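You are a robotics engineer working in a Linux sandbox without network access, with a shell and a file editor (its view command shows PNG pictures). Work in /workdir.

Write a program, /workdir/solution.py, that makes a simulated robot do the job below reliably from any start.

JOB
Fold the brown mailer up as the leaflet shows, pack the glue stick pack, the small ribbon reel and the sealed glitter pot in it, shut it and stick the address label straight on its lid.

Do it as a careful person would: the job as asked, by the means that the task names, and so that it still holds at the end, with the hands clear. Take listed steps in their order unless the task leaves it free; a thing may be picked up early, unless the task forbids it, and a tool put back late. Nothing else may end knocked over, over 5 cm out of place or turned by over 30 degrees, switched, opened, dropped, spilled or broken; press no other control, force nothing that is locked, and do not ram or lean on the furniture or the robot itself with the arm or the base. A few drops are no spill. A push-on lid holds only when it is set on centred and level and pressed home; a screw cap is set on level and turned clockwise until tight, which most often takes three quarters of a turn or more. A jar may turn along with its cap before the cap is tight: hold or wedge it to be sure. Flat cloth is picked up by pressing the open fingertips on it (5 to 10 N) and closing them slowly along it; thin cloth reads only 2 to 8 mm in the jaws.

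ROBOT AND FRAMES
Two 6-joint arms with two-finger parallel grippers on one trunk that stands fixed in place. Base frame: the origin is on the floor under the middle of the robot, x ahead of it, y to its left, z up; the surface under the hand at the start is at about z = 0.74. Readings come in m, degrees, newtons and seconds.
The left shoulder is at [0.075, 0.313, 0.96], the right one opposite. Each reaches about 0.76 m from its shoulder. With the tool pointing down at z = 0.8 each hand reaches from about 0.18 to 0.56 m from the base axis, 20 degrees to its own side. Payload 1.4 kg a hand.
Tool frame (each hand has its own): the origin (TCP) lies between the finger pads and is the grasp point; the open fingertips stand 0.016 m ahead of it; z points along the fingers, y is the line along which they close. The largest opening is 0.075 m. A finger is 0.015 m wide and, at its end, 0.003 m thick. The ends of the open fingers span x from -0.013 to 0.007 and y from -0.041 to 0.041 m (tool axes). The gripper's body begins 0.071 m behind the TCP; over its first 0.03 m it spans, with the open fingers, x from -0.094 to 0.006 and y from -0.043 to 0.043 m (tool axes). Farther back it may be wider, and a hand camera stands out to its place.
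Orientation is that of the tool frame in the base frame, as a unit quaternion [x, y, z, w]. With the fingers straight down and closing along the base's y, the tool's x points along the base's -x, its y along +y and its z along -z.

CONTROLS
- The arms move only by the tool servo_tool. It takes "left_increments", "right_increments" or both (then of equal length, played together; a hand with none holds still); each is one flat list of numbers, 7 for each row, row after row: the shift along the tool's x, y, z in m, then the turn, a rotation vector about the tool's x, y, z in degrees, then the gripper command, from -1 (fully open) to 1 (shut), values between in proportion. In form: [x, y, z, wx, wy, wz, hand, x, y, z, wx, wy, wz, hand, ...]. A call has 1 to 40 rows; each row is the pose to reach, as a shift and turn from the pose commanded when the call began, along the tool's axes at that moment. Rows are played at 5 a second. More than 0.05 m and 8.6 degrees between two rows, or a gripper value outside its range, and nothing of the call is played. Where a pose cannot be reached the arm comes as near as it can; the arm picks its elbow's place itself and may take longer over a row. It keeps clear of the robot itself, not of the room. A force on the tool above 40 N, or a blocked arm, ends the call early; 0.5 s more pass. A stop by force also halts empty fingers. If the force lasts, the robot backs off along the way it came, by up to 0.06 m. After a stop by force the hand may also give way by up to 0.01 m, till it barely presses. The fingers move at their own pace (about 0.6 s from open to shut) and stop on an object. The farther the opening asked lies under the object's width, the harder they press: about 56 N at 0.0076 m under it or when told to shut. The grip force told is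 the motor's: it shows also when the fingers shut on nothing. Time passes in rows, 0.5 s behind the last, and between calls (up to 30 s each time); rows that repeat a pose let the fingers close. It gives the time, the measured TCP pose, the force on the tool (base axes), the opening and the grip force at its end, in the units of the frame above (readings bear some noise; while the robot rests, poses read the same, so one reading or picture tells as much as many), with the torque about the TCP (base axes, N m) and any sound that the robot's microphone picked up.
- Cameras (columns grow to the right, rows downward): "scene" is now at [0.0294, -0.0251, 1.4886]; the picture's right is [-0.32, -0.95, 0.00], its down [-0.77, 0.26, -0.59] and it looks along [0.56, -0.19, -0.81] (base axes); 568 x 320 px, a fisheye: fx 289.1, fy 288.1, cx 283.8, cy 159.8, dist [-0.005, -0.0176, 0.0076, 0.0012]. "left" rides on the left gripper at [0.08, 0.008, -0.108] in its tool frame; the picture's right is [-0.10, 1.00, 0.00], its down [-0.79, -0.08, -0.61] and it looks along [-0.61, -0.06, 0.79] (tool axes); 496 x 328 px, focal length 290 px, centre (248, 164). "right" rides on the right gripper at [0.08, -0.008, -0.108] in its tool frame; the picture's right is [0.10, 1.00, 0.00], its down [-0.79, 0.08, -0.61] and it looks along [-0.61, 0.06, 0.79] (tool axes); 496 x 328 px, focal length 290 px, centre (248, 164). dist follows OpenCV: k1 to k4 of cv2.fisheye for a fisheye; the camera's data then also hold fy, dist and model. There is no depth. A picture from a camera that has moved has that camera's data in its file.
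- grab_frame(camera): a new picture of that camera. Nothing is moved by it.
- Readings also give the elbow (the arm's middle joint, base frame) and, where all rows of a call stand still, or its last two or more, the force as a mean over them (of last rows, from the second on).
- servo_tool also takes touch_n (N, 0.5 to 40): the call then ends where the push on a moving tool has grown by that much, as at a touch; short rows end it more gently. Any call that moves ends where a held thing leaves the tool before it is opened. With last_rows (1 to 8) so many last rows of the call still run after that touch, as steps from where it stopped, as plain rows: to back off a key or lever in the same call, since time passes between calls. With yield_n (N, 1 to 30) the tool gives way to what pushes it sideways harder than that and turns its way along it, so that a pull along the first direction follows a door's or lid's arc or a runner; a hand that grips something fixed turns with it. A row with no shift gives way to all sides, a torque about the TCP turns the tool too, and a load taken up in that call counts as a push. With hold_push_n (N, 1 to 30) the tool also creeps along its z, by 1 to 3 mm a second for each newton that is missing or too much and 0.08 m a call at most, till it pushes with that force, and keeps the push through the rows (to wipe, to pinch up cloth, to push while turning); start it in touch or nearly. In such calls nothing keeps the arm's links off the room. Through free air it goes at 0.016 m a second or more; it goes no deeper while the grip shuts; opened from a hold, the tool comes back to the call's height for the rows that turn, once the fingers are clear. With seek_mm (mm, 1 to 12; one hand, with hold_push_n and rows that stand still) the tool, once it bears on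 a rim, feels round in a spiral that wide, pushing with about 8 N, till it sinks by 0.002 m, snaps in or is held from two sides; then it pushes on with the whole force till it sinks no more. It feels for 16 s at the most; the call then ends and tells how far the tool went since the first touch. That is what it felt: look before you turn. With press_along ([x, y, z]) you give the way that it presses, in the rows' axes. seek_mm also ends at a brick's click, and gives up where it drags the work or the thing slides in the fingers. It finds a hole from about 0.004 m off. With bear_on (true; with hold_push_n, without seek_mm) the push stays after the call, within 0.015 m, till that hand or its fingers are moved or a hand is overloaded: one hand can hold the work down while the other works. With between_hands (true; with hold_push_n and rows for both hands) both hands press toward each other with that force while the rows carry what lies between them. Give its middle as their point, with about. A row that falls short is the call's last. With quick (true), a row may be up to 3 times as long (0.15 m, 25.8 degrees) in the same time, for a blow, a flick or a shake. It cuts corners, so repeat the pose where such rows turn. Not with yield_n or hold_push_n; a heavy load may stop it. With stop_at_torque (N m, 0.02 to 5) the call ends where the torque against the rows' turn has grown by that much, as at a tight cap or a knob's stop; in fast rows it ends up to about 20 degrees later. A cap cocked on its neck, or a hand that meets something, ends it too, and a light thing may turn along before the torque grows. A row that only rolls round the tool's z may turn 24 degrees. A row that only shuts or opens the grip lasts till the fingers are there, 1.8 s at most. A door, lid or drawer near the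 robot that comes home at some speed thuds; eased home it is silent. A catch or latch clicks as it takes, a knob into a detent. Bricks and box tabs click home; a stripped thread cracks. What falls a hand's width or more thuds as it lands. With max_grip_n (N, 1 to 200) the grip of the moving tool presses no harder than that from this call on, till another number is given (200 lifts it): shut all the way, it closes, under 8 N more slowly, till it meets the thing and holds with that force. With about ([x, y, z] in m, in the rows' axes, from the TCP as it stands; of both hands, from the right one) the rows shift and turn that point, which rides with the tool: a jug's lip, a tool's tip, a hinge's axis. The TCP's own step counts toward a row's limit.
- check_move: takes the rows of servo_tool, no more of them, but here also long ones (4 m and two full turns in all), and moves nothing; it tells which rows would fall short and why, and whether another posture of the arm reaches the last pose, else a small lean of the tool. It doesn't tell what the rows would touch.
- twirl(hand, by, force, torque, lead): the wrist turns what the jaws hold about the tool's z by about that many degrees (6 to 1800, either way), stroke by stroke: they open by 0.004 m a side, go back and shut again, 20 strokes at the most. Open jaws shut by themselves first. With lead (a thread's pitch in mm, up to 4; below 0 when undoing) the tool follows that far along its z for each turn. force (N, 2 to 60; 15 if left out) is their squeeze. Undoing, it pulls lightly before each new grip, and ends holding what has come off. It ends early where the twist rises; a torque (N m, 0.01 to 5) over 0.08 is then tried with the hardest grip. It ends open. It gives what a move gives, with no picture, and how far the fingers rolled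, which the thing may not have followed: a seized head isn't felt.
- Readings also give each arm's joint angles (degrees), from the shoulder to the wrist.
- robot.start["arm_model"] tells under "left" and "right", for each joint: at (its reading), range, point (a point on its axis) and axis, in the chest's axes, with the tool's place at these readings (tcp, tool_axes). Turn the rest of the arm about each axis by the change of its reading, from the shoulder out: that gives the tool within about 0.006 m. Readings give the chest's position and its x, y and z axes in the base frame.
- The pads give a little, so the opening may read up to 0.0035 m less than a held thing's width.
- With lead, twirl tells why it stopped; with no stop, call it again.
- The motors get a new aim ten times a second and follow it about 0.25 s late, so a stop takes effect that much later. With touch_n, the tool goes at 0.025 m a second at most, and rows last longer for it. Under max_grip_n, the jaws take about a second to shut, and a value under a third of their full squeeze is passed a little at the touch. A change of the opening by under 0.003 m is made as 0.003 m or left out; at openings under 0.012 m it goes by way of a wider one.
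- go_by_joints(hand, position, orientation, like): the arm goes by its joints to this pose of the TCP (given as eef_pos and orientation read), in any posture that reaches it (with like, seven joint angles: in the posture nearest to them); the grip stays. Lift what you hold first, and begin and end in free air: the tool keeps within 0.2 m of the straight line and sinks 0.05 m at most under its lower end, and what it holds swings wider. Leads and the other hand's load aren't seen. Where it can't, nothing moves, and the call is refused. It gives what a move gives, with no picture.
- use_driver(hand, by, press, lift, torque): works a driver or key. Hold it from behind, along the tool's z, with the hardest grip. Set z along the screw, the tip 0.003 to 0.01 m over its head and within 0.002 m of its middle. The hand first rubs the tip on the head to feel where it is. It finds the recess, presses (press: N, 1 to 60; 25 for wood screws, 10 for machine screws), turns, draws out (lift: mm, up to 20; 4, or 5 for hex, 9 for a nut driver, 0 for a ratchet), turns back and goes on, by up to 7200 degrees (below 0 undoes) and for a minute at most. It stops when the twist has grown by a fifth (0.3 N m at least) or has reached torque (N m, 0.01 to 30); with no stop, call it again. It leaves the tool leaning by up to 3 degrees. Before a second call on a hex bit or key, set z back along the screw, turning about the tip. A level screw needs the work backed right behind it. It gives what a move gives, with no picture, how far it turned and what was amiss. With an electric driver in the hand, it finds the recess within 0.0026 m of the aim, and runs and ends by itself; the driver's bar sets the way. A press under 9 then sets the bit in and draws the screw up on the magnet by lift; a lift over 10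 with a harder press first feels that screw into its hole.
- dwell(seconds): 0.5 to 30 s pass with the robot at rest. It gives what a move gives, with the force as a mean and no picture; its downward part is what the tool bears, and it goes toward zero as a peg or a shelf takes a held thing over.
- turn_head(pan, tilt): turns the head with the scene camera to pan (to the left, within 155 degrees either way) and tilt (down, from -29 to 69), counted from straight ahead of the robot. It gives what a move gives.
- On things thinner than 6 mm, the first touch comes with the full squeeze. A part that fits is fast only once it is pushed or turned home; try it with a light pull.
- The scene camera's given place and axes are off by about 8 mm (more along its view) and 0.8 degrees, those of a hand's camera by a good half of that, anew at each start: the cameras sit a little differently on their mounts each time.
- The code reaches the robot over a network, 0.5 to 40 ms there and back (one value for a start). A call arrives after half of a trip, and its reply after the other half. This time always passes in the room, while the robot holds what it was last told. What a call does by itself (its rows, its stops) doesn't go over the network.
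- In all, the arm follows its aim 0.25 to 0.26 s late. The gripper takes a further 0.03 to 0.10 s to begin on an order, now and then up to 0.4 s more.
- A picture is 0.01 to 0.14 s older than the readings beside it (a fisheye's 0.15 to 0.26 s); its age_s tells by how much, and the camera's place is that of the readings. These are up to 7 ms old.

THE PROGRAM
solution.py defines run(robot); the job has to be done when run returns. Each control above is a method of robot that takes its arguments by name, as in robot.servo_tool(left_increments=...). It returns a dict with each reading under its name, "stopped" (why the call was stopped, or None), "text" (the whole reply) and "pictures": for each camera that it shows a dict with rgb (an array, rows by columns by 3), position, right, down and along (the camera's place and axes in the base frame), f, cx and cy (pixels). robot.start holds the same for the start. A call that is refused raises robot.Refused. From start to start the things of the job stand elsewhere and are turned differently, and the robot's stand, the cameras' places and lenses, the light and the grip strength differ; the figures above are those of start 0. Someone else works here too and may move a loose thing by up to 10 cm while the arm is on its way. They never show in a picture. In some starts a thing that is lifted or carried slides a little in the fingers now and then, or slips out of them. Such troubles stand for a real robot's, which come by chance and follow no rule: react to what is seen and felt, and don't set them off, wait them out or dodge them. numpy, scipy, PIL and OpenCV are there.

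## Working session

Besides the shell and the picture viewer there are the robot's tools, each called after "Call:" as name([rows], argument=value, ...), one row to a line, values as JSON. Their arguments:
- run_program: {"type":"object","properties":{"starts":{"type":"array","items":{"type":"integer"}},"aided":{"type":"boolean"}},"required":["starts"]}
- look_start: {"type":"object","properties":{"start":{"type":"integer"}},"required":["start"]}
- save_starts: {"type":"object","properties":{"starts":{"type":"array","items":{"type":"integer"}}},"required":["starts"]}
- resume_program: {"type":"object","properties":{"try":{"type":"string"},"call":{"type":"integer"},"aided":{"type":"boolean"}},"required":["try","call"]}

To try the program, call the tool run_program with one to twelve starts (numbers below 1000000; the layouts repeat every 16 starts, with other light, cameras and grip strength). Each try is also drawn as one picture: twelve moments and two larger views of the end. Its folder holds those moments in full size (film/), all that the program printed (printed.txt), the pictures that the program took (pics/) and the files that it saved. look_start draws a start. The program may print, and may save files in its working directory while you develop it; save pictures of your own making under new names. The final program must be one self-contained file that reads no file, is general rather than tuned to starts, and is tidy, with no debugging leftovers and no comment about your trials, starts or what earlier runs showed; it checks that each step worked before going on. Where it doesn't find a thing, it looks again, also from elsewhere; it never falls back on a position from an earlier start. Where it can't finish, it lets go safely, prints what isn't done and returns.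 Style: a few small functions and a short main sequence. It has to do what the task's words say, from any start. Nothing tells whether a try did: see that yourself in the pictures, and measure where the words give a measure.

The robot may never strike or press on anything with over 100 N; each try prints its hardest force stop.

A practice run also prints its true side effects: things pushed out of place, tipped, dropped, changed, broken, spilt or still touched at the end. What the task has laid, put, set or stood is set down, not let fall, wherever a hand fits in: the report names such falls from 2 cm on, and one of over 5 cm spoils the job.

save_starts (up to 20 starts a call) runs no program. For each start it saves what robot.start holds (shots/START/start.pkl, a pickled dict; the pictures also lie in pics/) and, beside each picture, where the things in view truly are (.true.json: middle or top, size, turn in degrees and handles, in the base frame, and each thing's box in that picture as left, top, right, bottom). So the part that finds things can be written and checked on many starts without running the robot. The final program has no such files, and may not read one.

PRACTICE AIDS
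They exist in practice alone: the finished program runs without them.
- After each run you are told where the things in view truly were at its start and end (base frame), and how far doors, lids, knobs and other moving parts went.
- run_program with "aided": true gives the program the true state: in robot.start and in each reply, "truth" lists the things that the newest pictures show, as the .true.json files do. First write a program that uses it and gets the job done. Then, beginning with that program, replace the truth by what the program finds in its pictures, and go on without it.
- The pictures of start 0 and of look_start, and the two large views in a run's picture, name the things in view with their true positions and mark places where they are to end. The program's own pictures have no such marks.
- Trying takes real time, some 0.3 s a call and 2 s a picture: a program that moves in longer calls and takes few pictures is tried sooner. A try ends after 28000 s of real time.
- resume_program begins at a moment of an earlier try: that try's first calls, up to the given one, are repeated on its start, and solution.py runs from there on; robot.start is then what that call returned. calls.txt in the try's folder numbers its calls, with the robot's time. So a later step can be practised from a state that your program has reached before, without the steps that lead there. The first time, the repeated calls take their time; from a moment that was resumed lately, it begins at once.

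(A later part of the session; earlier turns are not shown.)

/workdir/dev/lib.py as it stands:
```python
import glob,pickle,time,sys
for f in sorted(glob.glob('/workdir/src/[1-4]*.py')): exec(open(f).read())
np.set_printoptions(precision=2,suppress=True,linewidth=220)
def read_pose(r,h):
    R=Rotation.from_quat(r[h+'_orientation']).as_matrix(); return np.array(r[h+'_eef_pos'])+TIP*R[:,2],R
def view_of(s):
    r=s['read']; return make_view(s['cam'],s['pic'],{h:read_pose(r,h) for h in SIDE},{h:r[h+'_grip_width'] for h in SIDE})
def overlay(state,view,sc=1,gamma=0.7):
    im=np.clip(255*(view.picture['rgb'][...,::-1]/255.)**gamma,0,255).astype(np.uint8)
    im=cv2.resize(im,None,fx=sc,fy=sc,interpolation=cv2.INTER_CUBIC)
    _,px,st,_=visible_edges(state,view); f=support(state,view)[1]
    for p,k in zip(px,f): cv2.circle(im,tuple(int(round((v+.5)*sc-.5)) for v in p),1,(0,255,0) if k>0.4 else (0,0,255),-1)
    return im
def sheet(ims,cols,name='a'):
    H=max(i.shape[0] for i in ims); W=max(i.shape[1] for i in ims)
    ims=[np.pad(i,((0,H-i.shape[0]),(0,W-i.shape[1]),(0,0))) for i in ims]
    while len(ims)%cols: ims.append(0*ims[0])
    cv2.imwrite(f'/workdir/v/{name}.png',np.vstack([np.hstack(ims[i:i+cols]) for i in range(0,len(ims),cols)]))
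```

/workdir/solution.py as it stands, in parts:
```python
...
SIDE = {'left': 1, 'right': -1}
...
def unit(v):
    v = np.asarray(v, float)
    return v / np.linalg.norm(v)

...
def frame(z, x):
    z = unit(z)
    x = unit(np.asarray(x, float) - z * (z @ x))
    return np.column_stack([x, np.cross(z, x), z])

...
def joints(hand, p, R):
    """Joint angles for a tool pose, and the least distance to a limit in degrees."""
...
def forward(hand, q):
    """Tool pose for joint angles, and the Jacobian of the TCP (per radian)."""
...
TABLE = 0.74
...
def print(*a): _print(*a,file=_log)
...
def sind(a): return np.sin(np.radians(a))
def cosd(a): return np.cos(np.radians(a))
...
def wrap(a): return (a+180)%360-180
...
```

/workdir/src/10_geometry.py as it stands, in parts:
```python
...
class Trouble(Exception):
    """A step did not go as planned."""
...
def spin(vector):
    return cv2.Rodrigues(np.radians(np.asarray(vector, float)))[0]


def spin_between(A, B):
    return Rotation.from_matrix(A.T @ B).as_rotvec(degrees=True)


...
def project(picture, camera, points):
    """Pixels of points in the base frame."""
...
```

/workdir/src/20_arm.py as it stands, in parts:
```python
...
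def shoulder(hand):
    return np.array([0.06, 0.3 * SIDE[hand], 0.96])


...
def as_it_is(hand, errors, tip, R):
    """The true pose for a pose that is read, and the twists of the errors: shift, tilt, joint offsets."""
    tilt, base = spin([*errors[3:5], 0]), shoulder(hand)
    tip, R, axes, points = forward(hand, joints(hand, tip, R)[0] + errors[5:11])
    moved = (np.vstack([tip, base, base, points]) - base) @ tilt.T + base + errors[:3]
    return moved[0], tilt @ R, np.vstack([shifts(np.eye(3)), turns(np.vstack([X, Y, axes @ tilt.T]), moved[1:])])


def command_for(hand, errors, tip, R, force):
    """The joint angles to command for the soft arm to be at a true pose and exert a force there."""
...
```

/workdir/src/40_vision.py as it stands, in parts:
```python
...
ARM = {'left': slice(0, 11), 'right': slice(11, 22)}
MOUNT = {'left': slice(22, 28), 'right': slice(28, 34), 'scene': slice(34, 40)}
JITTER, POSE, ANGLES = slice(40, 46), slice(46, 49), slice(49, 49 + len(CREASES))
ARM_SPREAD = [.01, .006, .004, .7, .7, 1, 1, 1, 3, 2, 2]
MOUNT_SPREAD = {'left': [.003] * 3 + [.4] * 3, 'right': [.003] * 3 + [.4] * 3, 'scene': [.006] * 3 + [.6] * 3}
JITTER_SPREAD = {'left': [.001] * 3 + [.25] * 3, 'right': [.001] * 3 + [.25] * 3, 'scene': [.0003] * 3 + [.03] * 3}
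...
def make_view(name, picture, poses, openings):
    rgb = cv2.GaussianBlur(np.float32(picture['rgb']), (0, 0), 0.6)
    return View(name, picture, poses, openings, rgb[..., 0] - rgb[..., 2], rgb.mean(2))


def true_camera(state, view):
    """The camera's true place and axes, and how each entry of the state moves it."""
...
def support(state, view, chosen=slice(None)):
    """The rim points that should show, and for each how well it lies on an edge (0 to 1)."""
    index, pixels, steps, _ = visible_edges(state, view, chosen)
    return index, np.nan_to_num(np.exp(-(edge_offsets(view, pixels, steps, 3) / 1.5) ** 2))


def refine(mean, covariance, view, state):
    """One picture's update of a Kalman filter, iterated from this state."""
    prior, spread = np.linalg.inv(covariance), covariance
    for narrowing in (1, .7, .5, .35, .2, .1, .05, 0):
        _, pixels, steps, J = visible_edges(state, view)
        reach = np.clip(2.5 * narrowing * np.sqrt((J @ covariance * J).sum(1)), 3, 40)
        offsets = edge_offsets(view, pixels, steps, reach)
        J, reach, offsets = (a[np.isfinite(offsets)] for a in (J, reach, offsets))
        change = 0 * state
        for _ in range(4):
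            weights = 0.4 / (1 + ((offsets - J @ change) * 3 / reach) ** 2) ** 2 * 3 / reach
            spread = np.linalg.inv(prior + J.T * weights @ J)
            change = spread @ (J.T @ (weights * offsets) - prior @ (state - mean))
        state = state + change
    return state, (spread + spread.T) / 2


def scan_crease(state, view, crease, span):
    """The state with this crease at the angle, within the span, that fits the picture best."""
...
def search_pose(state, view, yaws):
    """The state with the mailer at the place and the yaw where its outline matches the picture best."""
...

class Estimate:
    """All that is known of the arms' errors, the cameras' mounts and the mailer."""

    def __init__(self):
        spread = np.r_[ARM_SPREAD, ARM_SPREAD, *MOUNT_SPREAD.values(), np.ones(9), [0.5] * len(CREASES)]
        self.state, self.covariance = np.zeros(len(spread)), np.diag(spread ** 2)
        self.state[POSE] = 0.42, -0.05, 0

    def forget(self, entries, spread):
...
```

View /workdir/v/a.png

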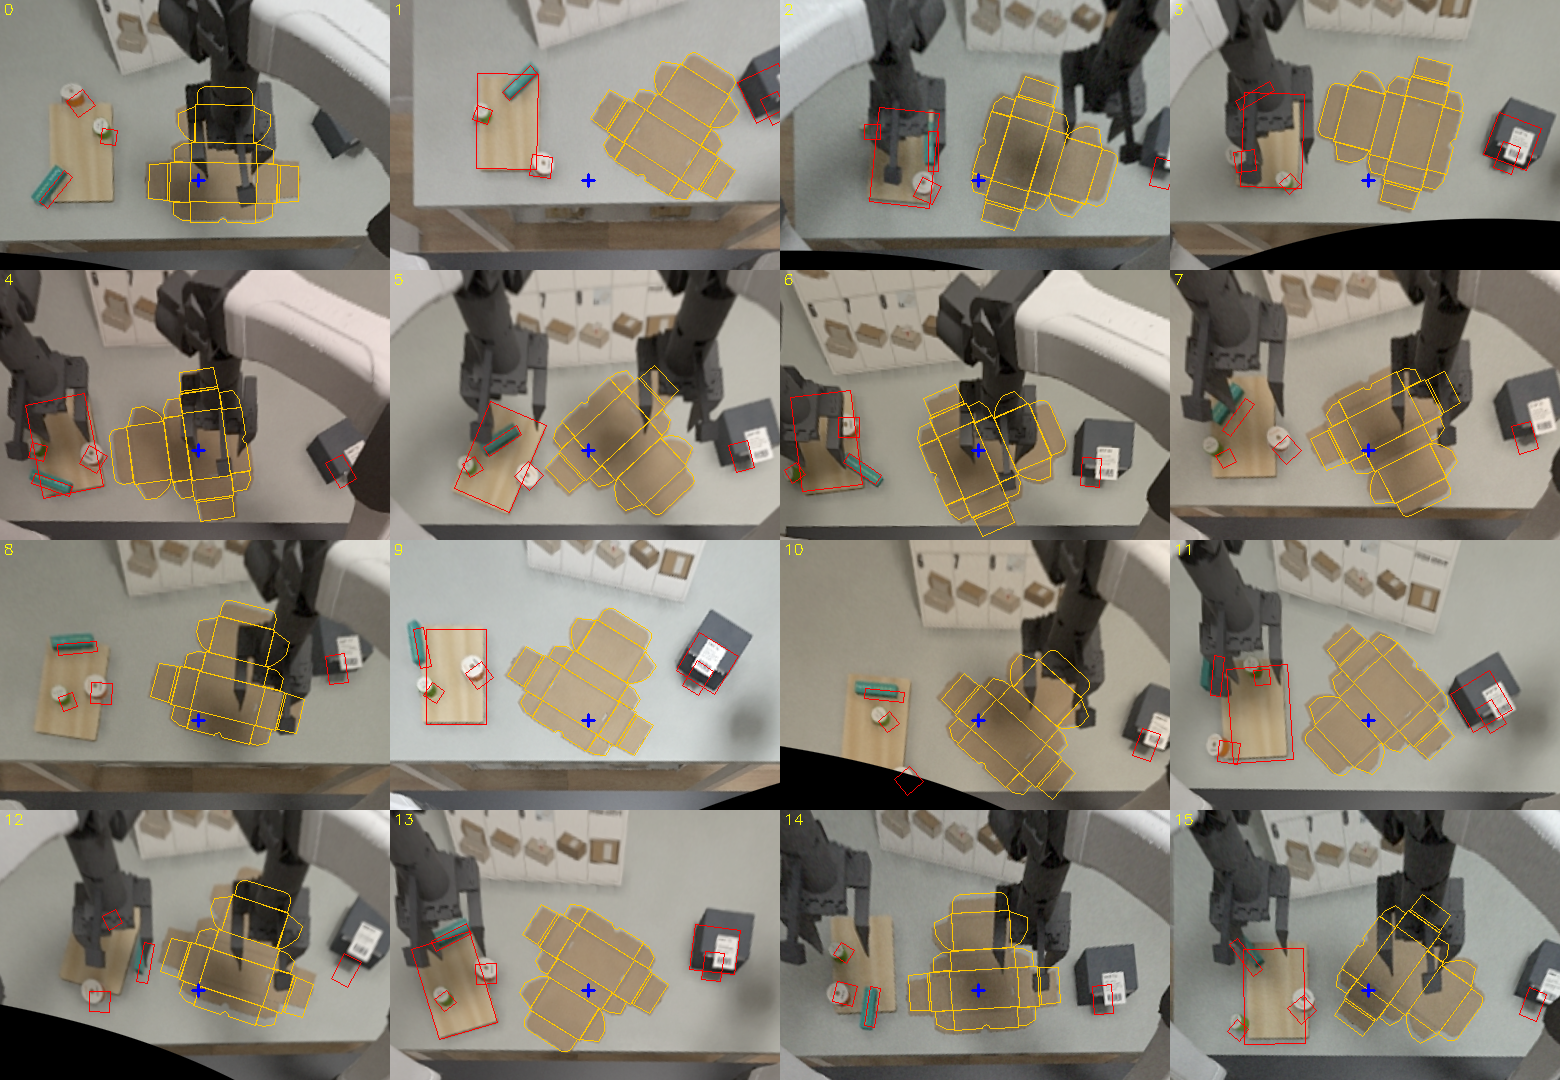

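```bash
cd /workdir && python3 - <<'E'
s=open('src/40_vision.py').read()
a=s.index('class Estimate:')
s=s[:a]+'''def fingertip_pixels(light, expected):
    """Where the dark fingertips end near the expected pixels; nan if that isn't clear."""
    found = []
    for x, y in np.int32(expected):
        window = cv2.resize(light[y - 26:y + 34, x - 30:x + 30], None, fx=4, fy=4)
        labels = cv2.connectedComponents(np.uint8(window < (np.percentile(window[-30:], 15) + np.median(window[:24])) / 2))[1]
        ys, xs = np.nonzero(labels == np.bincount(labels[-1], minlength=2)[1:].argmax() + 1)
        top = ys.min(initial=len(labels))
        found.append([xs[ys < top + 6].mean() / 4 + x - 30.4, top / 4 + y - 26.5] if 0 < top < 210 else [np.nan] * 2)
    return np.array(found)


class Estimate:
    """All that is known of the arms' errors, the cameras' mounts and the mailer."""

    def __init__(self):
        spread = np.r_[ARM_SPREAD, ARM_SPREAD, *MOUNT_SPREAD.values(), np.ones(9), [0.5] * len(CREASES)]
        self.state, self.covariance = np.zeros(len(spread)), np.diag(spread ** 2)

    @property
    def pose(self):
        return self.state[POSE].copy()

    def angle(self, crease):
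        return self.state[ANGLES][CREASES.index(crease)]

    def spread(self, crease):
        return np.sqrt(self.covariance.diagonal()[ANGLES][CREASES.index(crease)])

    def doubt(self, entries, spread):
        self.covariance[entries, entries] += np.diag(np.square(spread))

    def reset(self, entries, values, spread):
        self.state[entries] = values
        self.covariance[entries, :] = self.covariance[:, entries] = 0
        self.doubt(entries, spread)

    def expect(self, crease, angle, spread=10):
        k = ANGLES.start + CREASES.index(crease)
        self.reset(slice(k, k + 1), angle, [spread])

    def take_in(self, view):
        """Fit the model to a picture. Tells whether it fitted; if not, the estimate stays as it was."""
        self.reset(JITTER, 0, JITTER_SPREAD[view.name])
        if view.name in SIDE:
            self.doubt(ARM[view.name], ARM_DRIFT)
        state, covariance = refine(self.state, self.covariance, view, self.state)
        doubtful = [crease for crease in CREASES if self.spread(crease) > 5]
        for crease in doubtful:
            state = scan_crease(state, view, crease, 3 * round(self.spread(crease)))
        if doubtful:
            state, covariance = refine(self.state, self.covariance, view, state, (.1, .05, 0, 0))
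        fits = support(state, view)[1]
        if len(fits) < 20 or fits.mean() < 0.5:
            return False
        self.state, self.covariance = state, covariance
        return True

    def take_in_fingertips(self, views):
        """Tie a hand's camera to its fingertips, from pictures with one opening and changing backgrounds."""
        view = views[-1]
        camera, twists = true_camera(self.state, view)
        tip, R, _ = as_it_is(view.name, self.state[ARM[view.name]], *view.poses[view.name])
        points = np.array([tip + R @ [0.005, s * (view.openings[view.name] / 2 + 0.0015), 0] for s in (-1, 1)])
        expected = project(view.picture, camera, points)
        missed = (fingertip_pixels(np.percentile([v.light for v in views], 75, axis=0), expected) - expected).ravel()
        J = np.zeros((4, len(self.state)))
        for k in range(len(self.state))[MOUNT[view.name]]:
            moved = points - 1e-3 * (twists[k, :3] + np.cross(twists[k, 3:], points))
            J[:, k] = 1e3 * (project(view.picture, camera, moved) - expected).ravel()
        J, missed = J[np.isfinite(missed)], missed[np.isfinite(missed)]
        gain = self.covariance @ J.T @ np.linalg.inv(J @ self.covariance @ J.T + np.eye(len(J)))
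        self.state, self.covariance = self.state + gain @ missed, self.covariance - gain @ J @ self.covariance
'''
s=s.replace('''def refine(mean, covariance, view, state):''','''def refine(mean, covariance, view, state, narrowings=(1, .7, .5, .35, .2, .1, .05, 0)):''').replace("for narrowing in (1, .7, .5, .35, .2, .1, .05, 0):","for narrowing in narrowings:")
s=s.replace("MOUNT_SPREAD =","ARM_DRIFT = [.0005] * 3 + [0, 0, .05, .05, .05, .15, .15, .15]\nMOUNT_SPREAD =",1)
open('src/40_vision.py','w').write(s)
E
cat > src/50_rig.py <<'E'


# ---------------------------------------------------------------- moving and looking

OPEN = 0.075
FRICTION = np.array([.2, .25, .25, .2, .3, .2])  # degrees by which each joint trails its command
Way = namedtuple('Way', 'tip R opening force', defaults=(0., np.zeros(3)))


def leg(hand, start, end, count):
    """Poses from one set of joint angles to another, with the fingertips on a straight line."""
    tips = np.linspace(forward(hand, start)[0], forward(hand, end)[0], count + 1)
    return [(tip, forward(hand, q)[1]) for tip, q in zip(tips, np.linspace(start, end, count + 1))]


def rows_needed(poses, step):
    return (len(poses) - 1) * max(max(np.linalg.norm(b[0] - a[0]) / step, np.linalg.norm(spin_between(a[1], b[1])) / 8)
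                                  for a, b in zip(poses, poses[1:]))


class Rig:
    """The robot, moved in true coordinates, and what its pictures have told."""

    def __init__(self, robot):
        self.robot, self.reply, self.known = robot, robot.start, Estimate()
        self.lag = {hand: np.zeros(6) for hand in SIDE}
        self.aim = {hand: joints(hand, *self.read(hand))[0] for hand in SIDE}

    def read(self, hand):
        R = Rotation.from_quat(self.reply[f'{hand}_orientation']).as_matrix()
        return np.array(self.reply[f'{hand}_eef_pos']) + TIP * R[:, 2], R

    def pose(self, hand):
        return as_it_is(hand, self.known.state[ARM[hand]], *self.read(hand))[:2]

    def width(self, hand):
        return self.reply[f'{hand}_grip_width']

    def command(self, hand, way):
        return command_for(hand, self.known.state[ARM[hand]], way.tip, way.R, way.force)

    def reaches(self, hand, ways, margin=3):
        return all(self.command(hand, way)[1] > margin for way in ways)

    def settle(self, *hands):
        """Take the commanded pose from the readings, of hands that rest in free air."""
        for hand in hands:
            self.aim[hand] = joints(hand, *self.read(hand))[0] + self.lag[hand]

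    def move(self, paths, step=0.04, **options):
        """Take one hand or both through equally many ways."""
        if not all(self.reaches(hand, ways, 0) for hand, ways in paths.items()):
            raise Trouble('a pose is out of reach')
        rows = {hand: [(*forward(hand, self.aim[hand])[:2], None)] for hand in paths}
        for ways in zip(*paths.values()):
            legs = {}
            for hand, way in zip(paths, ways):
                q = self.command(hand, way)[0]
                self.lag[hand] = np.clip(q - self.aim[hand] + 2 * self.lag[hand], -FRICTION, FRICTION)
                legs[hand], self.aim[hand] = (self.aim[hand], q + self.lag[hand]), q + self.lag[hand]
            count = int(max(rows_needed(leg(hand, *legs[hand], 4), step) for hand in paths)) + 1
            for hand, way in zip(paths, ways):
                rows[hand] += [(*pose, way.opening) for pose in leg(hand, *legs[hand], count)[1:]]
        for first in range(0, max(map(len, rows.values())) - 1, 40):
            self.play({hand: rows[hand][first:first + 41] for hand in paths}, options)

    def play(self, rows, options):
        increments = {}
        for hand, ((tip0, R0, _), *rest) in rows.items():
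            increments[f'{hand}_increments'] = [
                float(value) for tip, R, opening in rest for value in
                (*(R0.T @ (tip - TIP * R[:, 2] - tip0) + TIP * Z), *spin_between(R0, R), 1 - 2 * opening / OPEN)]
        try:
            self.reply = self.robot.servo_tool(**increments, **options)
        except self.robot.Refused as refusal:
            self.settle(*rows)
            raise Trouble(f'a move was refused: {refusal}')
        if self.reply['stopped'] or 'out of reach' in self.reply['text']:
            self.lag = {hand: np.zeros(6) for hand in SIDE}
            self.settle(*SIDE)
            raise Trouble(f"a move ended early: {self.reply['stopped'] or 'out of reach'}")

    def wait(self, seconds):
        self.reply = self.robot.dwell(seconds=seconds)

    def view(self, camera):
        self.reply = {**self.reply, **self.robot.grab_frame(camera=camera)}
        return make_view(camera, self.reply['pictures'][camera], {hand: self.read(hand) for hand in SIDE},
                         {hand: self.width(hand) for hand in SIDE})

    def look(self, camera):
        return self.known.take_in(self.view(camera))

    def mailer(self):
        return Place(self.known.pose)


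class Place:
    """The mailer's axes on the table."""

    def __init__(self, pose):
        self.origin, self.axes = np.array([*pose[:2], TABLE]), spin(pose[2] * Z)
        self.u, self.v = self.axes.T[:2]

    def at(self, u, v, w=0.):
        return self.origin + self.axes @ [u, v, w]

    def tool(self, lean_u, lean_v, camera):
        """A tool that leans toward +u and +v, with its camera toward a bearing counted from u."""
        return self.axes @ frame(-np.r_[np.tan(np.radians([lean_u, lean_v])), 1], np.array([cosd(camera), sind(camera), 0]))


def from_shoulder(hand, point, lean, sideways=0, roll=0):
    """A tool at this point that leans toward its shoulder and sideways; at no roll its camera is on the shoulder's side."""
    back = shoulder(hand) - point
    return Place([0, 0, np.degrees(np.arctan2(back[1], back[0]))]).tool(lean, sideways * SIDE[hand], roll * SIDE[hand])


def park(rig, *hands, wide=False):
    """Lift these hands and take them to their own sides."""
    paths = {}
    for hand in hands:
        tip, R = rig.pose(hand)
        spot = np.array([0.22, 0.52 * SIDE[hand], 0.95] if wide else [0.25, 0.3 * SIDE[hand], 0.93])
        lifted = Way(tip + max(0, 0.87 - tip[2]) * Z, R, min(OPEN, rig.width(hand)))
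        parked = Way(spot, from_shoulder(hand, spot, 0, 0, 45 if wide else 0), lifted.opening)
        paths[hand] = [lifted if rig.reaches(hand, [lifted]) else parked, parked]
    rig.move(paths)
    rig.settle(*hands)


def find_mailer(rig, yaws):
    """Search the table for the mailer, turned to one of these yaws."""
    for pan, tilt in (0, 62), (-12, 58), (12, 58):
        rig.reply = rig.robot.turn_head(pan=pan, tilt=tilt)
        rig.wait(0.5)
        view = rig.view('scene')
        for _ in range(2):
            rig.known.reset(POSE, search_pose(rig.known.state, view, yaws)[POSE], (0.008, 0.008, 3))
        if rig.known.take_in(view):
            return view
    raise Trouble('the mailer is not to be seen')


def locate(rig, spread=(0.006, 0.006, 3)):
    """Fit the mailer anew in the scene camera's picture; search for it if it has been moved."""
    rig.known.doubt(POSE, spread)
    if not rig.look('scene'):
        park(rig, *SIDE)
        find_mailer(rig, rig.known.pose[2] + np.arange(-60, 61, 5))
    return rig.mailer()


def viewing_way(rig, hand, target, lean, sideways, roll):
    """A way from which the hand's camera sees the target, drawn toward the shoulder till it is in reach."""
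    for nearer in np.arange(0, 0.3, 0.02):
        point = target + nearer * unit((shoulder(hand) - target) * [1, 1, 0])
        R = from_shoulder(hand, point, lean, sideways, roll)
        ray = R @ unit(np.array([-0.35, 0, 1]))
        way = Way(point + 0.1 * Z - 0.06 * ray * [1, 1, 0] / max(0.5, -ray[2]), R, OPEN)
        if rig.reaches(hand, [way], 8):
            return way
    raise Trouble('the mailer is out of reach')


def calibrate(rig, hand):
    """Learn the arm's errors from pictures of the flat blank in several postures."""
    views = []
    for posture in (10, 0, 0), (30, 0, 95), (20, 30, 60), (20, -25, -60), (35, 0, -95):
        rig.move({hand: [viewing_way(rig, hand, rig.mailer().at(0, 0.04), *posture)]})
        rig.settle(hand)
        views.append(rig.view(hand))
        if not rig.known.take_in(views[-1]):
            park(rig, hand)
            locate(rig)
    rig.known.take_in_fingertips(views)
    park(rig, hand)
E
cat > dev/debug.py <<'E'


# ================================================================ DEBUG (not part of the final program)
import pickle, time, traceback, os, glob, builtins
np.set_printoptions(precision=1, suppress=True, linewidth=200)
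_log = open('log.txt', 'w', buffering=1)
def log(*a): builtins.print(*a, file=_log)
def fmt(v): return '(' + ' '.join(f'{x:.0f}' for x in v) + ')'
def short(n): return n.replace('brown mailer ', '').replace(' wall', '').replace('lid wing', 'wing').replace('tuck ', '')
def tiny(n): return n.replace('right ', 'R').replace('left ', 'L').replace(' ear', 'E')
class Proxy:
    def __init__(s, robot): s.r = robot; s.start = robot.start; s.Refused = robot.Refused; s.calls = 0; s.T = {}; s.seen = []; s.note(robot.start); s.t0 = time.time(); s.time = 0
    def note(s, r):
        if r.get('truth'): s.seen = [short(t['name']) for t in r['truth']]
        for t in r.get('truth') or []: s.T[short(t['name'])] = t
        s.time = r.get('time_s', 0)
    def __getattr__(s, name):
        def call(**kw):
            s.calls += 1; r = getattr(s.r, name)(**kw); s.note(r)
            extra = [l for l in r.get('text', '').split('\n') if l and not l.startswith(('left_', 'right_', 'time_s', 'chest', 'head', 'left joints', 'right joints', 'stops so far'))]
            if extra and name != 'grab_frame': log('   >>', ' | '.join(extra)[:300])
            return r
        return call
    def angles(s):
        m = s.T.get('brown mailer')
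        if not m: return ''
        return f"{fmt(1000 * np.array(m['centre']))} {m['yaw']:.0f} t{m['tilt']} " + ' '.join(f"{tiny(n)}={s.T[n]['now']:.0f}" for n in sorted(s.seen) if 'now' in s.T[n] and abs(s.T[n]['now']) > 1.5)
_move, _view, _take, _wait = Rig.move, Rig.view, Estimate.take_in, Rig.wait
_shots = []
def _dbg_move(rig, paths, *a, **k):
    who = [f.name for f in traceback.extract_stack()[:-1] if not f.name.startswith(('_', '<'))][-1]
    try: _move(rig, paths, *a, **k)
    except Trouble as t:
        log('   !!', t, {h: [round(rig.command(h, w)[1]) for w in ws] for h, ws in paths.items()}); raise
    finally:
        m = rig.mailer(); o = f'{rig.robot.calls} {who}:'
        for h, ws in paths.items():
            tip = rig.pose(h)[0]
            o += f" {h[0]}{fmt(m.axes.T @ (tip - m.origin) * 1000)} e{fmt(m.axes.T @ (tip - ws[-1].tip) * 1000)} F{fmt(m.axes.T @ rig.reply[h + '_contact_force'])} w{rig.width(h) * 1000:.0f}"
        if who != 'park': log(o, '|', rig.robot.angles())
def _dbg_wait(rig, s):
    _wait(rig, s)
    if s > 0.6: log(rig.robot.calls, 'wait', s, '|', rig.robot.angles())
def _dbg_view(rig, camera):
    v = _view(rig, camera); global _rig; _rig = rig
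    pickle.dump(dict(name=camera, picture=v.picture, poses=v.poses, openings=v.openings, state=rig.known.state.copy(), covariance=rig.known.covariance.copy(), truth=dict(rig.robot.T), seen=rig.robot.seen), open(f'view{rig.robot.calls:04d}.pkl', 'wb'))
    return v
def _dbg_take(known, view):
    before = known.state.copy(); ok = _take(known, view); f = support(known.state, view)[1]; o = ''
    if view.name in SIDE:
        rel = lambda st: Place(st[POSE]).axes.T @ (as_it_is(view.name, st[ARM[view.name]], *view.poses[view.name])[0] - Place(st[POSE]).origin) * 1000
        o = f'dtip{fmt(rel(known.state) - rel(before))}'
    log(f'{_rig.robot.calls}   look {view.name} {"ok" if ok else "FAIL"} n{len(f)} {f.mean() if len(f) else 0:.2f} {o} {fmt(known.pose * [1000, 1000, 1])}', ' '.join(f'{tiny(c)}={known.angle(c):.0f}~{known.spread(c):.0f}' for c in CREASES if abs(known.angle(c)) > 2.5), '|', _rig.robot.angles())
    return ok
Rig.move, Rig.view, Estimate.take_in, Rig.wait = _dbg_move, _dbg_view, _dbg_take, _dbg_wait
def mark(rig, name):
    pickle.dump(dict(calls=rig.robot.calls, T=rig.robot.T, state=rig.known.state, covariance=rig.known.covariance, rig={k: v for k, v in vars(rig).items() if k not in ('robot', 'reply', 'known')}), open(f'mark_{name}.pkl', 'wb'))
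    log(f'== {name}: call {rig.robot.calls}, t={rig.robot.time:.0f} s, real {time.time() - rig.robot.t0:.0f} s')
def begin(robot, run=None, name=None):
    rig = Rig(Proxy(robot))
    if run:
        d = pickle.load(open(glob.glob(f'/workdir/runs/{run}*/mark_{name}.pkl')[0], 'rb'))
        vars(rig).update(d['rig']); rig.known.state, rig.known.covariance, rig.robot.calls = d['state'], d['covariance'], d['calls']; rig.robot.T = {**d['T'], **rig.robot.T}
    return rig
def run(robot):
    try: test(robot)
    except Exception: log(traceback.format_exc()[-900:])
E
cat > mk.sh <<'E'
#!/bin/bash
cd /workdir; cat src/[1-8]*.py dev/debug.py "$@" > solution.py; python3 -c "import ast;ast.parse(open('solution.py').read())"
E
cat > src/60_shift.py <<'E'


# ---------------------------------------------------------------- sliding the mailer about

def drag(rig, goal, spots, press=8):
    """Press two fingertips on these spots (u, v) of the mailer and slide it to a pose."""
    poses = np.linspace(rig.known.pose, goal, 9)
    middle = np.mean(list(spots.values()), axis=0)
    centres = np.linspace(Place(poses[0]).at(*middle), Place(goal).at(*middle), len(poses))
    paths = {}
    for hand, spot in spots.items():
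        tips = np.array([centre + Place(pose).axes @ [*(spot - middle), 0.003] for centre, pose in zip(centres, poses)])
        pulls = 0.3 * unit(np.gradient(tips, axis=0))
        slide = [Way(tip, from_shoulder(hand, tip, 30, 0, 90), 0., press * (pull - Z)) for tip, pull in zip(tips, pulls)]
        first, last = Way(tips[0], slide[0].R), Way(tips[-1], slide[-1].R)
        paths[hand] = [raised(first, 0.1), raised(first, 0.015), first._replace(force=-press * Z), *slide,
                       last._replace(force=-press * Z), raised(last, 0.01), raised(last, 0.1)]
    rig.move({hand: ways[:2] for hand, ways in paths.items()})
    rig.settle(*SIDE)
    rig.move({hand: ways[2:-1] for hand, ways in paths.items()}, step=0.015)
    rig.move({hand: ways[-1:] for hand, ways in paths.items()})
    rig.known.reset(POSE, goal, (0.01, 0.01, 6))


def raised(way, height):
    return Way(way.tip + height * Z, way.R, way.opening)


def turn_flat_blank(rig, goal):
    """Turn and slide the flat blank to a pose, in strokes of a quarter turn at most."""
    pivot = np.array([0, 0.03])
    for _ in range(6):
        pose = rig.known.pose
        turn = wrap(goal[2] - pose[2])
        if abs(turn) < 5 and np.linalg.norm(goal[:2] - pose[:2]) < 0.015:
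            return
        turn /= np.ceil(abs(turn) / 80 + 1e-6)
        end = Place([0, 0, pose[2] + turn])
        across = spin(-(pose[2] + turn / 2) * Z)[:2, 1] * 0.07
        drag(rig, np.r_[(Place(goal).at(*pivot) - end.at(*pivot))[:2], pose[2] + turn], {hand: pivot + s * across for hand, s in SIDE.items()})
        park(rig, *SIDE)
        locate(rig)
    raise Trouble('the blank does not slide')
E
cat > dev/r1.py <<'E'
def test(robot):
    rig = begin(robot)
    park(rig, *SIDE, wide=True)
    rig.known.state[POSE] = 0.42, -0.05, 0
    find_mailer(rig, range(0, 360, 5))
    for hand in SIDE: calibrate(rig, hand)
    for h in SIDE: log(rig.known.state[ARM[h]]*np.r_[[1000]*3,[1]*8], rig.known.state[MOUNT[h]]*np.r_[[1000]*3,[1]*3])
    locate(rig); mark(rig, 'calibrated')
    turn_flat_blank(rig, np.array([0.39, 0.03, -175])); mark(rig, 'turned')
E
./mk.sh dev/r1.py
```

```text
(no output)
```

Call:
run_program(starts=[9], aided=true)

```text
start 9: the program ran to its end; ended at 132 s after 77 calls; force stops 0; side effects: none; picture: runs/025_start9/film.png
truly, at the start (base frame, m): brown mailer middle [0.428, 0.02, 0.741], turned -122.0 degrees; glue stick pack middle [0.567, 0.437, 0.757], turned -169.0 degrees; brown mailer inside top [0.431, 0.018, 0.743], turned -122.0 degrees; small ribbon reel middle [0.495, 0.286, 0.764], turned 36.0 degrees; sealed glitter pot middle [0.448, 0.405, 0.765], turned 146.0 degrees; address label middle [0.488, -0.289, 0.815], turned -122.0 degrees; label feeder middle [0.527, -0.314, 0.777], turned -122.0 degrees; brown mailer right inner wall middle [0.336, -0.128, 0.741], turned to -0.0 degrees (shut 90.0, open 0.0); brown mailer right wall top middle [0.351, -0.103, 0.741], turned to -0.0 degrees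 (shut 90.0, open 0.0); order parts board middle [0.49, 0.346, 0.746], turned -90.0 degrees; brown mailer right back ear middle [0.436, -0.112, 0.741], turned to 0.0 degrees (shut 90.0, open 0.0); brown mailer right outer wall middle [0.367, -0.078, 0.741], turned to -0.0 degrees (shut 90.0, open 0.0); brown mailer right lid wing middle [0.509, -0.144, 0.741], turned to 0.0 degrees (shut 90.0, open 0.0); brown mailer right front ear middle [0.306, -0.031, 0.741], turned to -0.0 degrees (shut 90.0, open 0.0)
truly, at the end (base frame, m): brown mailer middle [0.393, 0.023, 0.742], turned -156.0 degrees; glue stick pack middle [0.567, 0.437, 0.757], turned -169.0 degrees; brown mailer inside top [0.394, 0.019, 0.743], turned -156.0 degrees; small ribbon reel middle [0.495, 0.286, 0.764], turned 36.0 degrees; sealed glitter pot middle [0.448, 0.405, 0.765], turned 146.0 degrees; address label middle [0.488, -0.289, 0.815], turned -122.0 degrees; brown mailer right lid wing middle [0.37, -0.158, 0.742], turned to 0.1 degrees (shut 90.0, open 0.0); brown mailer right back ear middle [0.327, -0.091, 0.742], turned to 0.2 degrees (shut 90.0, open 0.0); brown mailer front wall middle [0.361, 0.093, 0.742], turned to 0.3 degrees (shut 90.0, open 0.0); order parts board middle [0.49, 0.346, 0.746], turned -90.0 degrees; brown mailer right inner wall middle [0.235, -0.049, 0.742], turned to 0.0 degrees (shut 90.0, open 0.0); brown mailer right front ear middle [0.263, 0.048, 0.742], turned to 0.1 degrees (shut 90.0, open 0.0); label feeder middle [0.527, -0.314, 0.777], turned -122.0 degrees; brown mailer right wall top middle [0.261, -0.037, 0.742], turned to 0.0 degrees (shut 90.0, open 0.0); brown mailer left front ear middle [0.459, 0.137, 0.742], turned to 0.1 degrees (shut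 90.0, open 0.0); brown mailer tuck flap middle [0.487, -0.184, 0.742], turned to -0.0 degrees (shut 90.0, open 0.0)
truly, parts that move: brown mailer right inner wall turns from 90 (shut) to 0 (open) degrees: -0 at the start, -0 to -0 on the way, 0 at the end; brown mailer right wall top turns from 90 (shut) to 0 (open) degrees: -0 at the start, -0 to -0 on the way, 0 at the end; brown mailer right back ear turns from 90 (shut) to 0 (open) degrees: 0 at the start, 0 to 0.2 on the way, 0.2 at the end; brown mailer right outer wall turns from 90 (shut) to 0 (open) degrees: -0 at the start, -0 to 0.1 on the way, 0.1 at the end; brown mailer right lid wing turns from 90 (shut) to 0 (open) degrees: 0 at the start, 0 to 0.1 on the way, 0.1 at the end; brown mailer right front ear turns from 90 (shut) to 0 (open) degrees: -0 at the start, -0 to 0.1 on the way, 0.1 at the end; brown mailer back wall turns from 90 (shut) to 0 (open) degrees: -0 at the start, -0 to -0 on the way, -0 at the end; brown mailer front wall turns from 90 (shut) to 0 (open) degrees: 0 at the start, 0 to 0.3 on the way, 0.3 at the end
```

```bash
cd /workdir && cat $(ls -d runs/* | tail -1)/log.txt
```

```text
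4   look scene ok n238 0.96  (429 19 238)  | (428 20 741) -122 t0 
5 calibrate: l(3 6 99) e(6 -0 -1) F(-1 -6 -1) w75 | (428 20 741) -122 t0 
6   look left ok n109 0.82 dtip(-1 8 -1) (430 18 238)  | (428 20 741) -122 t0 
7 calibrate: l(16 4 97) e(-5 -2 -3) F(1 3 -1) w75 | (428 20 741) -122 t0 
8   look left ok n111 0.89 dtip(3 -6 -3) (431 18 238)  | (428 20 741) -122 t0 
9 calibrate: l(67 -9 102) e(1 -1 2) F(-2 -3 0) w75 | (428 20 741) -122 t0 
10   look left ok n152 0.89 dtip(0 -1 1) (431 18 238)  | (428 20 741) -122 t0 
11 calibrate: l(-63 8 97) e(-1 2 -3) F(-1 3 -0) w75 | (428 20 741) -122 t0 
12   look left ok n139 0.89 dtip(2 -1 2) (431 18 238)  | (428 20 741) -122 t0 
13 calibrate: l(-27 2 101) e(1 -1 1) F(-0 3 -1) w75 | (428 20 741) -122 t0 
14   look left ok n105 0.88 dtip(0 -0 0) (431 18 238)  | (428 20 741) -122 t0 
16 calibrate: r(36 28 97) e(5 0 -3) F(4 -1 -0) w75 | (428 20 741) -122 t0 
17   look right ok n114 0.88 dtip(-7 -4 7) (434 18 238)  | (428 20 741) -122 t0 
18 calibrate: r(19 9 99) e(-2 4 -1) F(-2 2 -1) w75 | (428 20 741) -122 t0 
19   look right ok n87 0.88 dtip(1 -2 -0) (435 18 238)  | (428 20 741) -122 t0 
20 calibrate: r(13 -42 102) e(0 -2 2) F(5 -0 -1) w75 | (428 20 741) -122 t0 
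21   look right ok n162 0.85 dtip(0 0 0) (434 18 238)  | (428 20 741) -122 t0 
22 calibrate: r(59 79 98) e(-0 -0 -2) F(-0 0 -0) w75 | (428 20 741) -122 t0 
23   look right ok n138 0.76 dtip(1 -1 -0) (434 18 238)  | (428 20 741) -122 t0 
24 calibrate: r(48 47 100) e(2 -1 -0) F(2 -0 0) w75 | (428 20 741) -122 t0 
25   look right ok n113 0.83 dtip(1 -0 -0) (434 18 238)  | (428 20 741) -122 t0 
[-5.6  1.5  0.1  0.2 -0.3 -0.2  0.2  0.1 -2.5  0.1  2.2] [ 2.3  2.6  5.7 -0.4  0.4  0.1]
[-12.3  -1.1  -0.1  -0.1  -0.2   0.4  -0.4   0.3  -4.    1.3   1.7] [ 0.8  3.8 -0.9 -0.1 -0.1  0.2]
27   look scene ok n238 0.96  (434 19 238)  | (428 20 741) -122 t0 
== calibrated: call 27, t=0 s, real 80 s
28 drag: l(-33 -28 22) e(4 1 4) F(0 -0 1) w0 r(37 91 19) e(0 1 1) F(0 1 1) w0 | (428 20 741) -122 t0 
29 drag: l(-37 -30 10) e(-5 2 -3) F(0 1 0) w0 r(103 -15 15) e(-4 4 2) F(2 -0 0) w0 | (418 15 742) -132 t0 
30 drag: l(-37 -33 101) e(-5 -1 -2) F(1 0 -1) w0 r(107 -19 103) e(-0 0 -0) F(0 -0 -0) w0 | (418 15 742) -132 t0 
32   look scene FAIL n239 0.06  (390 30 185)  | (418 15 742) -132 t0 
36   look scene ok n239 0.96  (424 13 228)  | (418 15 742) -132 t0 
37 drag: l(-36 -29 20) e(-5 4 2) F(-0 -0 2) w0 r(33 90 18) e(1 -3 -0) F(1 -0 1) w0 | (418 15 742) -132 t0 
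38 drag: l(-34 -37 11) e(1 2 -2) F(-1 0 -0) w0 r(93 13 16) e(-3 4 3) F(-0 0 -1) w0 | (409 15 742) -138 t0 
39 drag: l(-34 -41 100) e(1 -2 -3) F(0 0 -1) w0 r(94 13 103) e(-3 4 0) F(-1 -1 -2) w0 | (409 15 742) -138 t0 
41   look scene FAIL n239 0.08  (390 30 185)  | (409 15 742) -138 t0 
45   look scene ok n239 0.94  (416 13 222)  | (409 15 742) -138 t0 
46 drag: l(-29 -33 25) e(-1 2 7) F(-1 -0 1) w0 r(28 95 22) e(0 0 4) F(0 0 0) w0 | (409 15 742) -138 t0 
47 drag: l(-33 -42 12) e(1 -1 -1) F(0 0 0) w0 r(82 30 11) e(-5 1 -2) F(0 0 -1) w0 | (406 13 742) -142 t0 
48 drag: l(-34 -40 99) e(-0 1 -4) F(1 -1 -1) w0 r(85 30 100) e(-2 1 -3) F(1 -0 -2) w0 | (406 13 742) -142 t0 
50   look scene FAIL n239 0.06  (390 30 185)  | (406 13 742) -142 t0 
54   look scene ok n239 0.94  (413 11 218)  | (406 13 742) -142 t0 
55 drag: l(-22 -33 16) e(3 2 -2) F(1 -0 0) w0 r(24 94 19) e(-1 -1 1) F(-1 0 2) w0 | (406 13 742) -142 t0 
56 drag: l(-33 -45 16) e(1 0 3) F(-1 2 -1) w0 r(79 39 13) e(-1 3 -0) F(0 -0 -0) w0 | (399 19 741) -148 t0 
57 drag: l(-33 -45 103) e(1 -0 -0) F(-0 0 -1) w0 r(80 37 102) e(0 0 -1) F(0 0 -1) w0 | (399 19 741) -148 t0 
59   look scene FAIL n239 0.07  (390 30 185)  | (399 19 741) -148 t0 
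63   look scene ok n239 0.92  (407 18 212)  | (399 19 741) -148 t0 
64 drag: l(-18 -34 21) e(4 3 3) F(-0 -1 1) w0 r(21 94 18) e(-1 -3 -0) F(1 1 1) w0 | (399 19 741) -148 t0 
65 drag: l(-29 -43 12) e(-2 -0 -1) F(1 -1 -0) w0 r(66 59 16) e(-5 3 3) F(1 0 -2) w0 | (397 21 742) -152 t0 
66 drag: l(-30 -46 100) e(-2 -4 -3) F(-0 0 -1) w0 r(70 60 103) e(-2 3 -0) F(0 -0 -1) w0 | (397 21 742) -152 t0 
68   look scene FAIL n239 0.09  (390 30 185)  | (397 21 742) -152 t0 
72   look scene ok n239 0.92  (405 20 208)  | (397 21 742) -152 t0 
73 drag: l(-19 -35 18) e(1 2 -0) F(-1 1 1) w0 r(18 94 18) e(-2 -3 0) F(3 0 2) w0 | (397 21 742) -152 t0 
74 drag: l(-26 -42 15) e(-1 0 2) F(0 1 1) w0 r(62 71 16) e(-3 6 3) F(-2 -1 -1) w0 | (393 23 742) -156 t0 
75 drag: l(-25 -42 102) e(-1 -0 -1) F(1 -1 -2) w0 r(62 71 108) e(-3 6 5) F(-0 -1 -1) w0 | (393 23 742) -156 t0 
77   look scene ok n239 0.91  (400 22 205)  | (393 23 742) -156 t0 
Traceback (most recent call last):
  File "solution.py", line 751, in run
    try: test(robot)
         ~~~~^^^^^^^
  File "solution.py", line 761, in test
    turn_flat_blank(rig, np.array([0.39, 0.03, -175])); mark(rig, 'turned')
    ~~~~~~~~~~~~~~~^^^^^^^^^^^^^^^^^^^^^^^^^^^^^^^^^^^
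  File "solution.py", line 685, in turn_flat_blank
    raise Trouble('the blank does not slide')
<run_path>.Trouble: the blank does not slide
```

```bash
cd /workdir && grep -l "drag\|slide" dev/e*.py; head -40 dev/e15.py; head -30 runs/020*/log.txt | cut -c1-200
```

```text
dev/e10.py
dev/e12.py
dev/e14.py
dev/e19.py
dev/e5.py
dev/e6.py
dev/e7.py
dev/e8.py
dev/e9.py
import re
def rnd(rng,h):
    s=SIDE[h]; t=rng.uniform(0,50); az=rng.uniform(-40,150); z=np.array([sind(t)*cosd(az),-s*sind(t)*sind(az),-cosd(t)])
    a=rng.uniform(110,320); return frame(z,[cosd(a),-s*sind(a),0])
def run(robot):
    b=Bot(robot); rng=np.random.default_rng(1); out=[]
    b.play({'right':[([0.33,-0.25,0.95],DOWN,1)],'left':[([0.35,0.2,0.95],DOWN,1)]})
    for k in range(10):
        while True:
            R=rnd(rng,'left'); p=np.array([rng.uniform(0.33,0.42),rng.uniform(0.03,0.07),0.87])
            if joints('left',p,R)[1]>10: break
        g=[-1,1][k%2]; b.play({'left':[(p,R,g)],'right':[(None,None,[-1,1][k//2%2])]},hold=2)
        n=0
        while n<45:
            R=rnd(rng,'right'); c=b.pose('left')[0]+[rng.uniform(-0.1,0.1),0,rng.uniform(-0.07,0.07)]
            ds=np.arange(0.27,-0.04,-0.008)
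            if min(joints('right',c-d*Y,R)[1] for d in ds[::4])<4: continue
            n+=1
            t=b.check('right',[(c-d*Y,R) for d in ds])['text']
            out.append(dict(left=b.pose('left'),leftcmd=b.cmd['left'],g=dict(b.g),R=R,ps=[c-d*Y for d in ds],text=t))
    pickle.dump(out,open('arms.pkl','wb'))
    b.play({'right':[([0.26,-0.05,0.93],DOWN,1)],'left':[([0.35,0.35,0.95],DOWN,1)]})
    for t in (0,-20,-35): b.move('right',[0.28,-0.05,0.88],turn(Y,-t)@DOWN); b.shot('right')
    R=frame(-Z+0.3*Y,unit([-0.3,1,0])); b.move('right',[0.27,-0.1,0.86],R); b.shot('right')
    R=frame(-Z+1.0*Y,unit([-0.3,-1,0]));
    b.move('right',[0.3,-0.15,0.9],DOWN)
    R=frame(-Z+1.0*Y-0.2*X,unit([-0.2,-1,0])); b.move('right',[0.22,-0.1,0.8],R); b.shot('right')
[press] r: (-16 80 -6) e(-71 31 76) F(6 -2 20) | (428 20 742) -122.0 t0 
z -0.0021802772749071053
[slide] l: (-34 -91 -1) e(1 -6 1) F(1 -1 -0) | (428 20 742) -122.0 t0 
[push] l: (-34 -87 -0) e(7 -62 -25) F(-0 -6 0) | (428 20 742) -122.0 t0 
[a10] l: (-34 -87 25) e(5 -59 -28) F(-0 -7 -1) | (432 19 749) -122.0 t8 back=8 front=3 Louter=1
[a20] l: (-34 -82 50) e(4 -58 -28) F(1 -7 0) | (433 19 756) -122.0 t16 back=16 front=6 Louter=2
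[a30] l: (-34 -75 74) e(5 -52 -21) F(1 -8 -0) | (436 17 764) -122.0 t26 back=26 front=6 Louter=2 Router=2
[a40] l: (-34 -63 100) e(5 -42 -9) F(0 -10 2) | (441 14 773) -122.0 t38 back=38 front=6 Louter=2 Router=2
[a50] l: (-35 -52 118) e(4 -35 -3) F(0 -9 4) | (446 11 779) -122.0 t47 back=47 front=6 Louter=2 Router=2
[a60] l: (-35 -40 131) e(3 -31 4) F(1 -10 6) | (451 8 784) -122.0 t55 back=55 front=6 Louter=2 Router=2
[ease52] l: (-35 -53 117) e(2 -29 -3) F(-2 -1 5) | (446 11 779) -122.0 t47 back=46 front=5 Louter=2 Router=2
[ease44] l: (-34 -64 103) e(2 -22 -5) F(-0 -2 3) | (443 13 775) -122.0 t40 back=40 front=4 Louter=2 Router=2
[ease36] l: (-34 -57 89) e(1 -3 -2) F(-0 2 -1) | (435 18 759) -122.0 t20 back=20 front=1 Louter=2 Router=2
[ease] l: (-33 -69 90) e(0 -0 -2) F(1 -2 -1) | (435 18 759) -122.0 t20 back=20 front=1 Louter=2 Router=2
[off] l: (-32 -81 101) e(1 2 -2) F(-0 3 -1) | (435 18 759) -122.0 t20 back=20 front=1 Louter=2 Router=2
[dwell] | (435 18 759) -122.0 t20 back=20 front=1 Louter=3 Router=2
[around] l: (-39 -58 40) e(-1 -0 -2) F(1 -2 1) | (435 18 759) -122.0 t20 back=20 front=1 Louter=3
[grip] l: (-38 -57 42) e(0 2 -1) F(-1 -4 3) | (436 17 762) -122.0 t23 back=23 front=15 Louter=3
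0.002
[flat] l: (-39 -61 27) e(-2 17 19) F(-1 -0 3) | (448 11 755) -122.0 t15 back=22 front=19 Louter=2 Router=1
!! margin left -5.5
   >> left hand out of reach, approached as far as the arm can: row 6 (row 6: joint 6 at its end (1 is at the shoulder); short by 0.015 m and 3.0 degrees)
[moved] l: (-39 -62 27) e(0 0 0) F(-0 1 1) | (382 9 760) -102.0 t14 back=22 front=21 Louter=5
!! margin left -3.1
   >> left hand out of reach, approached as far as the arm can: row 2 (row 2: joint 6 at its end (1 is at the shoulder); short by 0.004 m and 3.0 degrees)
[f70] l: (-40 -61 21) e(0 0 0) F(1 -1 2) | (377 11 754) -102.0 t9 back=22 front=36 Lbackear=2 Louter=4
!! margin left -5.8
   >> left hand out of reach, approached as far as the arm can: row 1 (row 1: joint 6 at its end (1 is at the shoulder); short by 0.026 m and 3.0 degrees)
[b48] l: (-40 -62 19) e(0 0 0) F(0 1 2) | (376 12 754) -102.0 t8 back=22 front=36 Lbackear=2 Louter=4
[open] l: (-44 -75 9) e(-5 -11 -10) F(0 0 1) | (378 13 745) -102.0 t4 back=20 front=13 Lbackear=1 Louter=1
```

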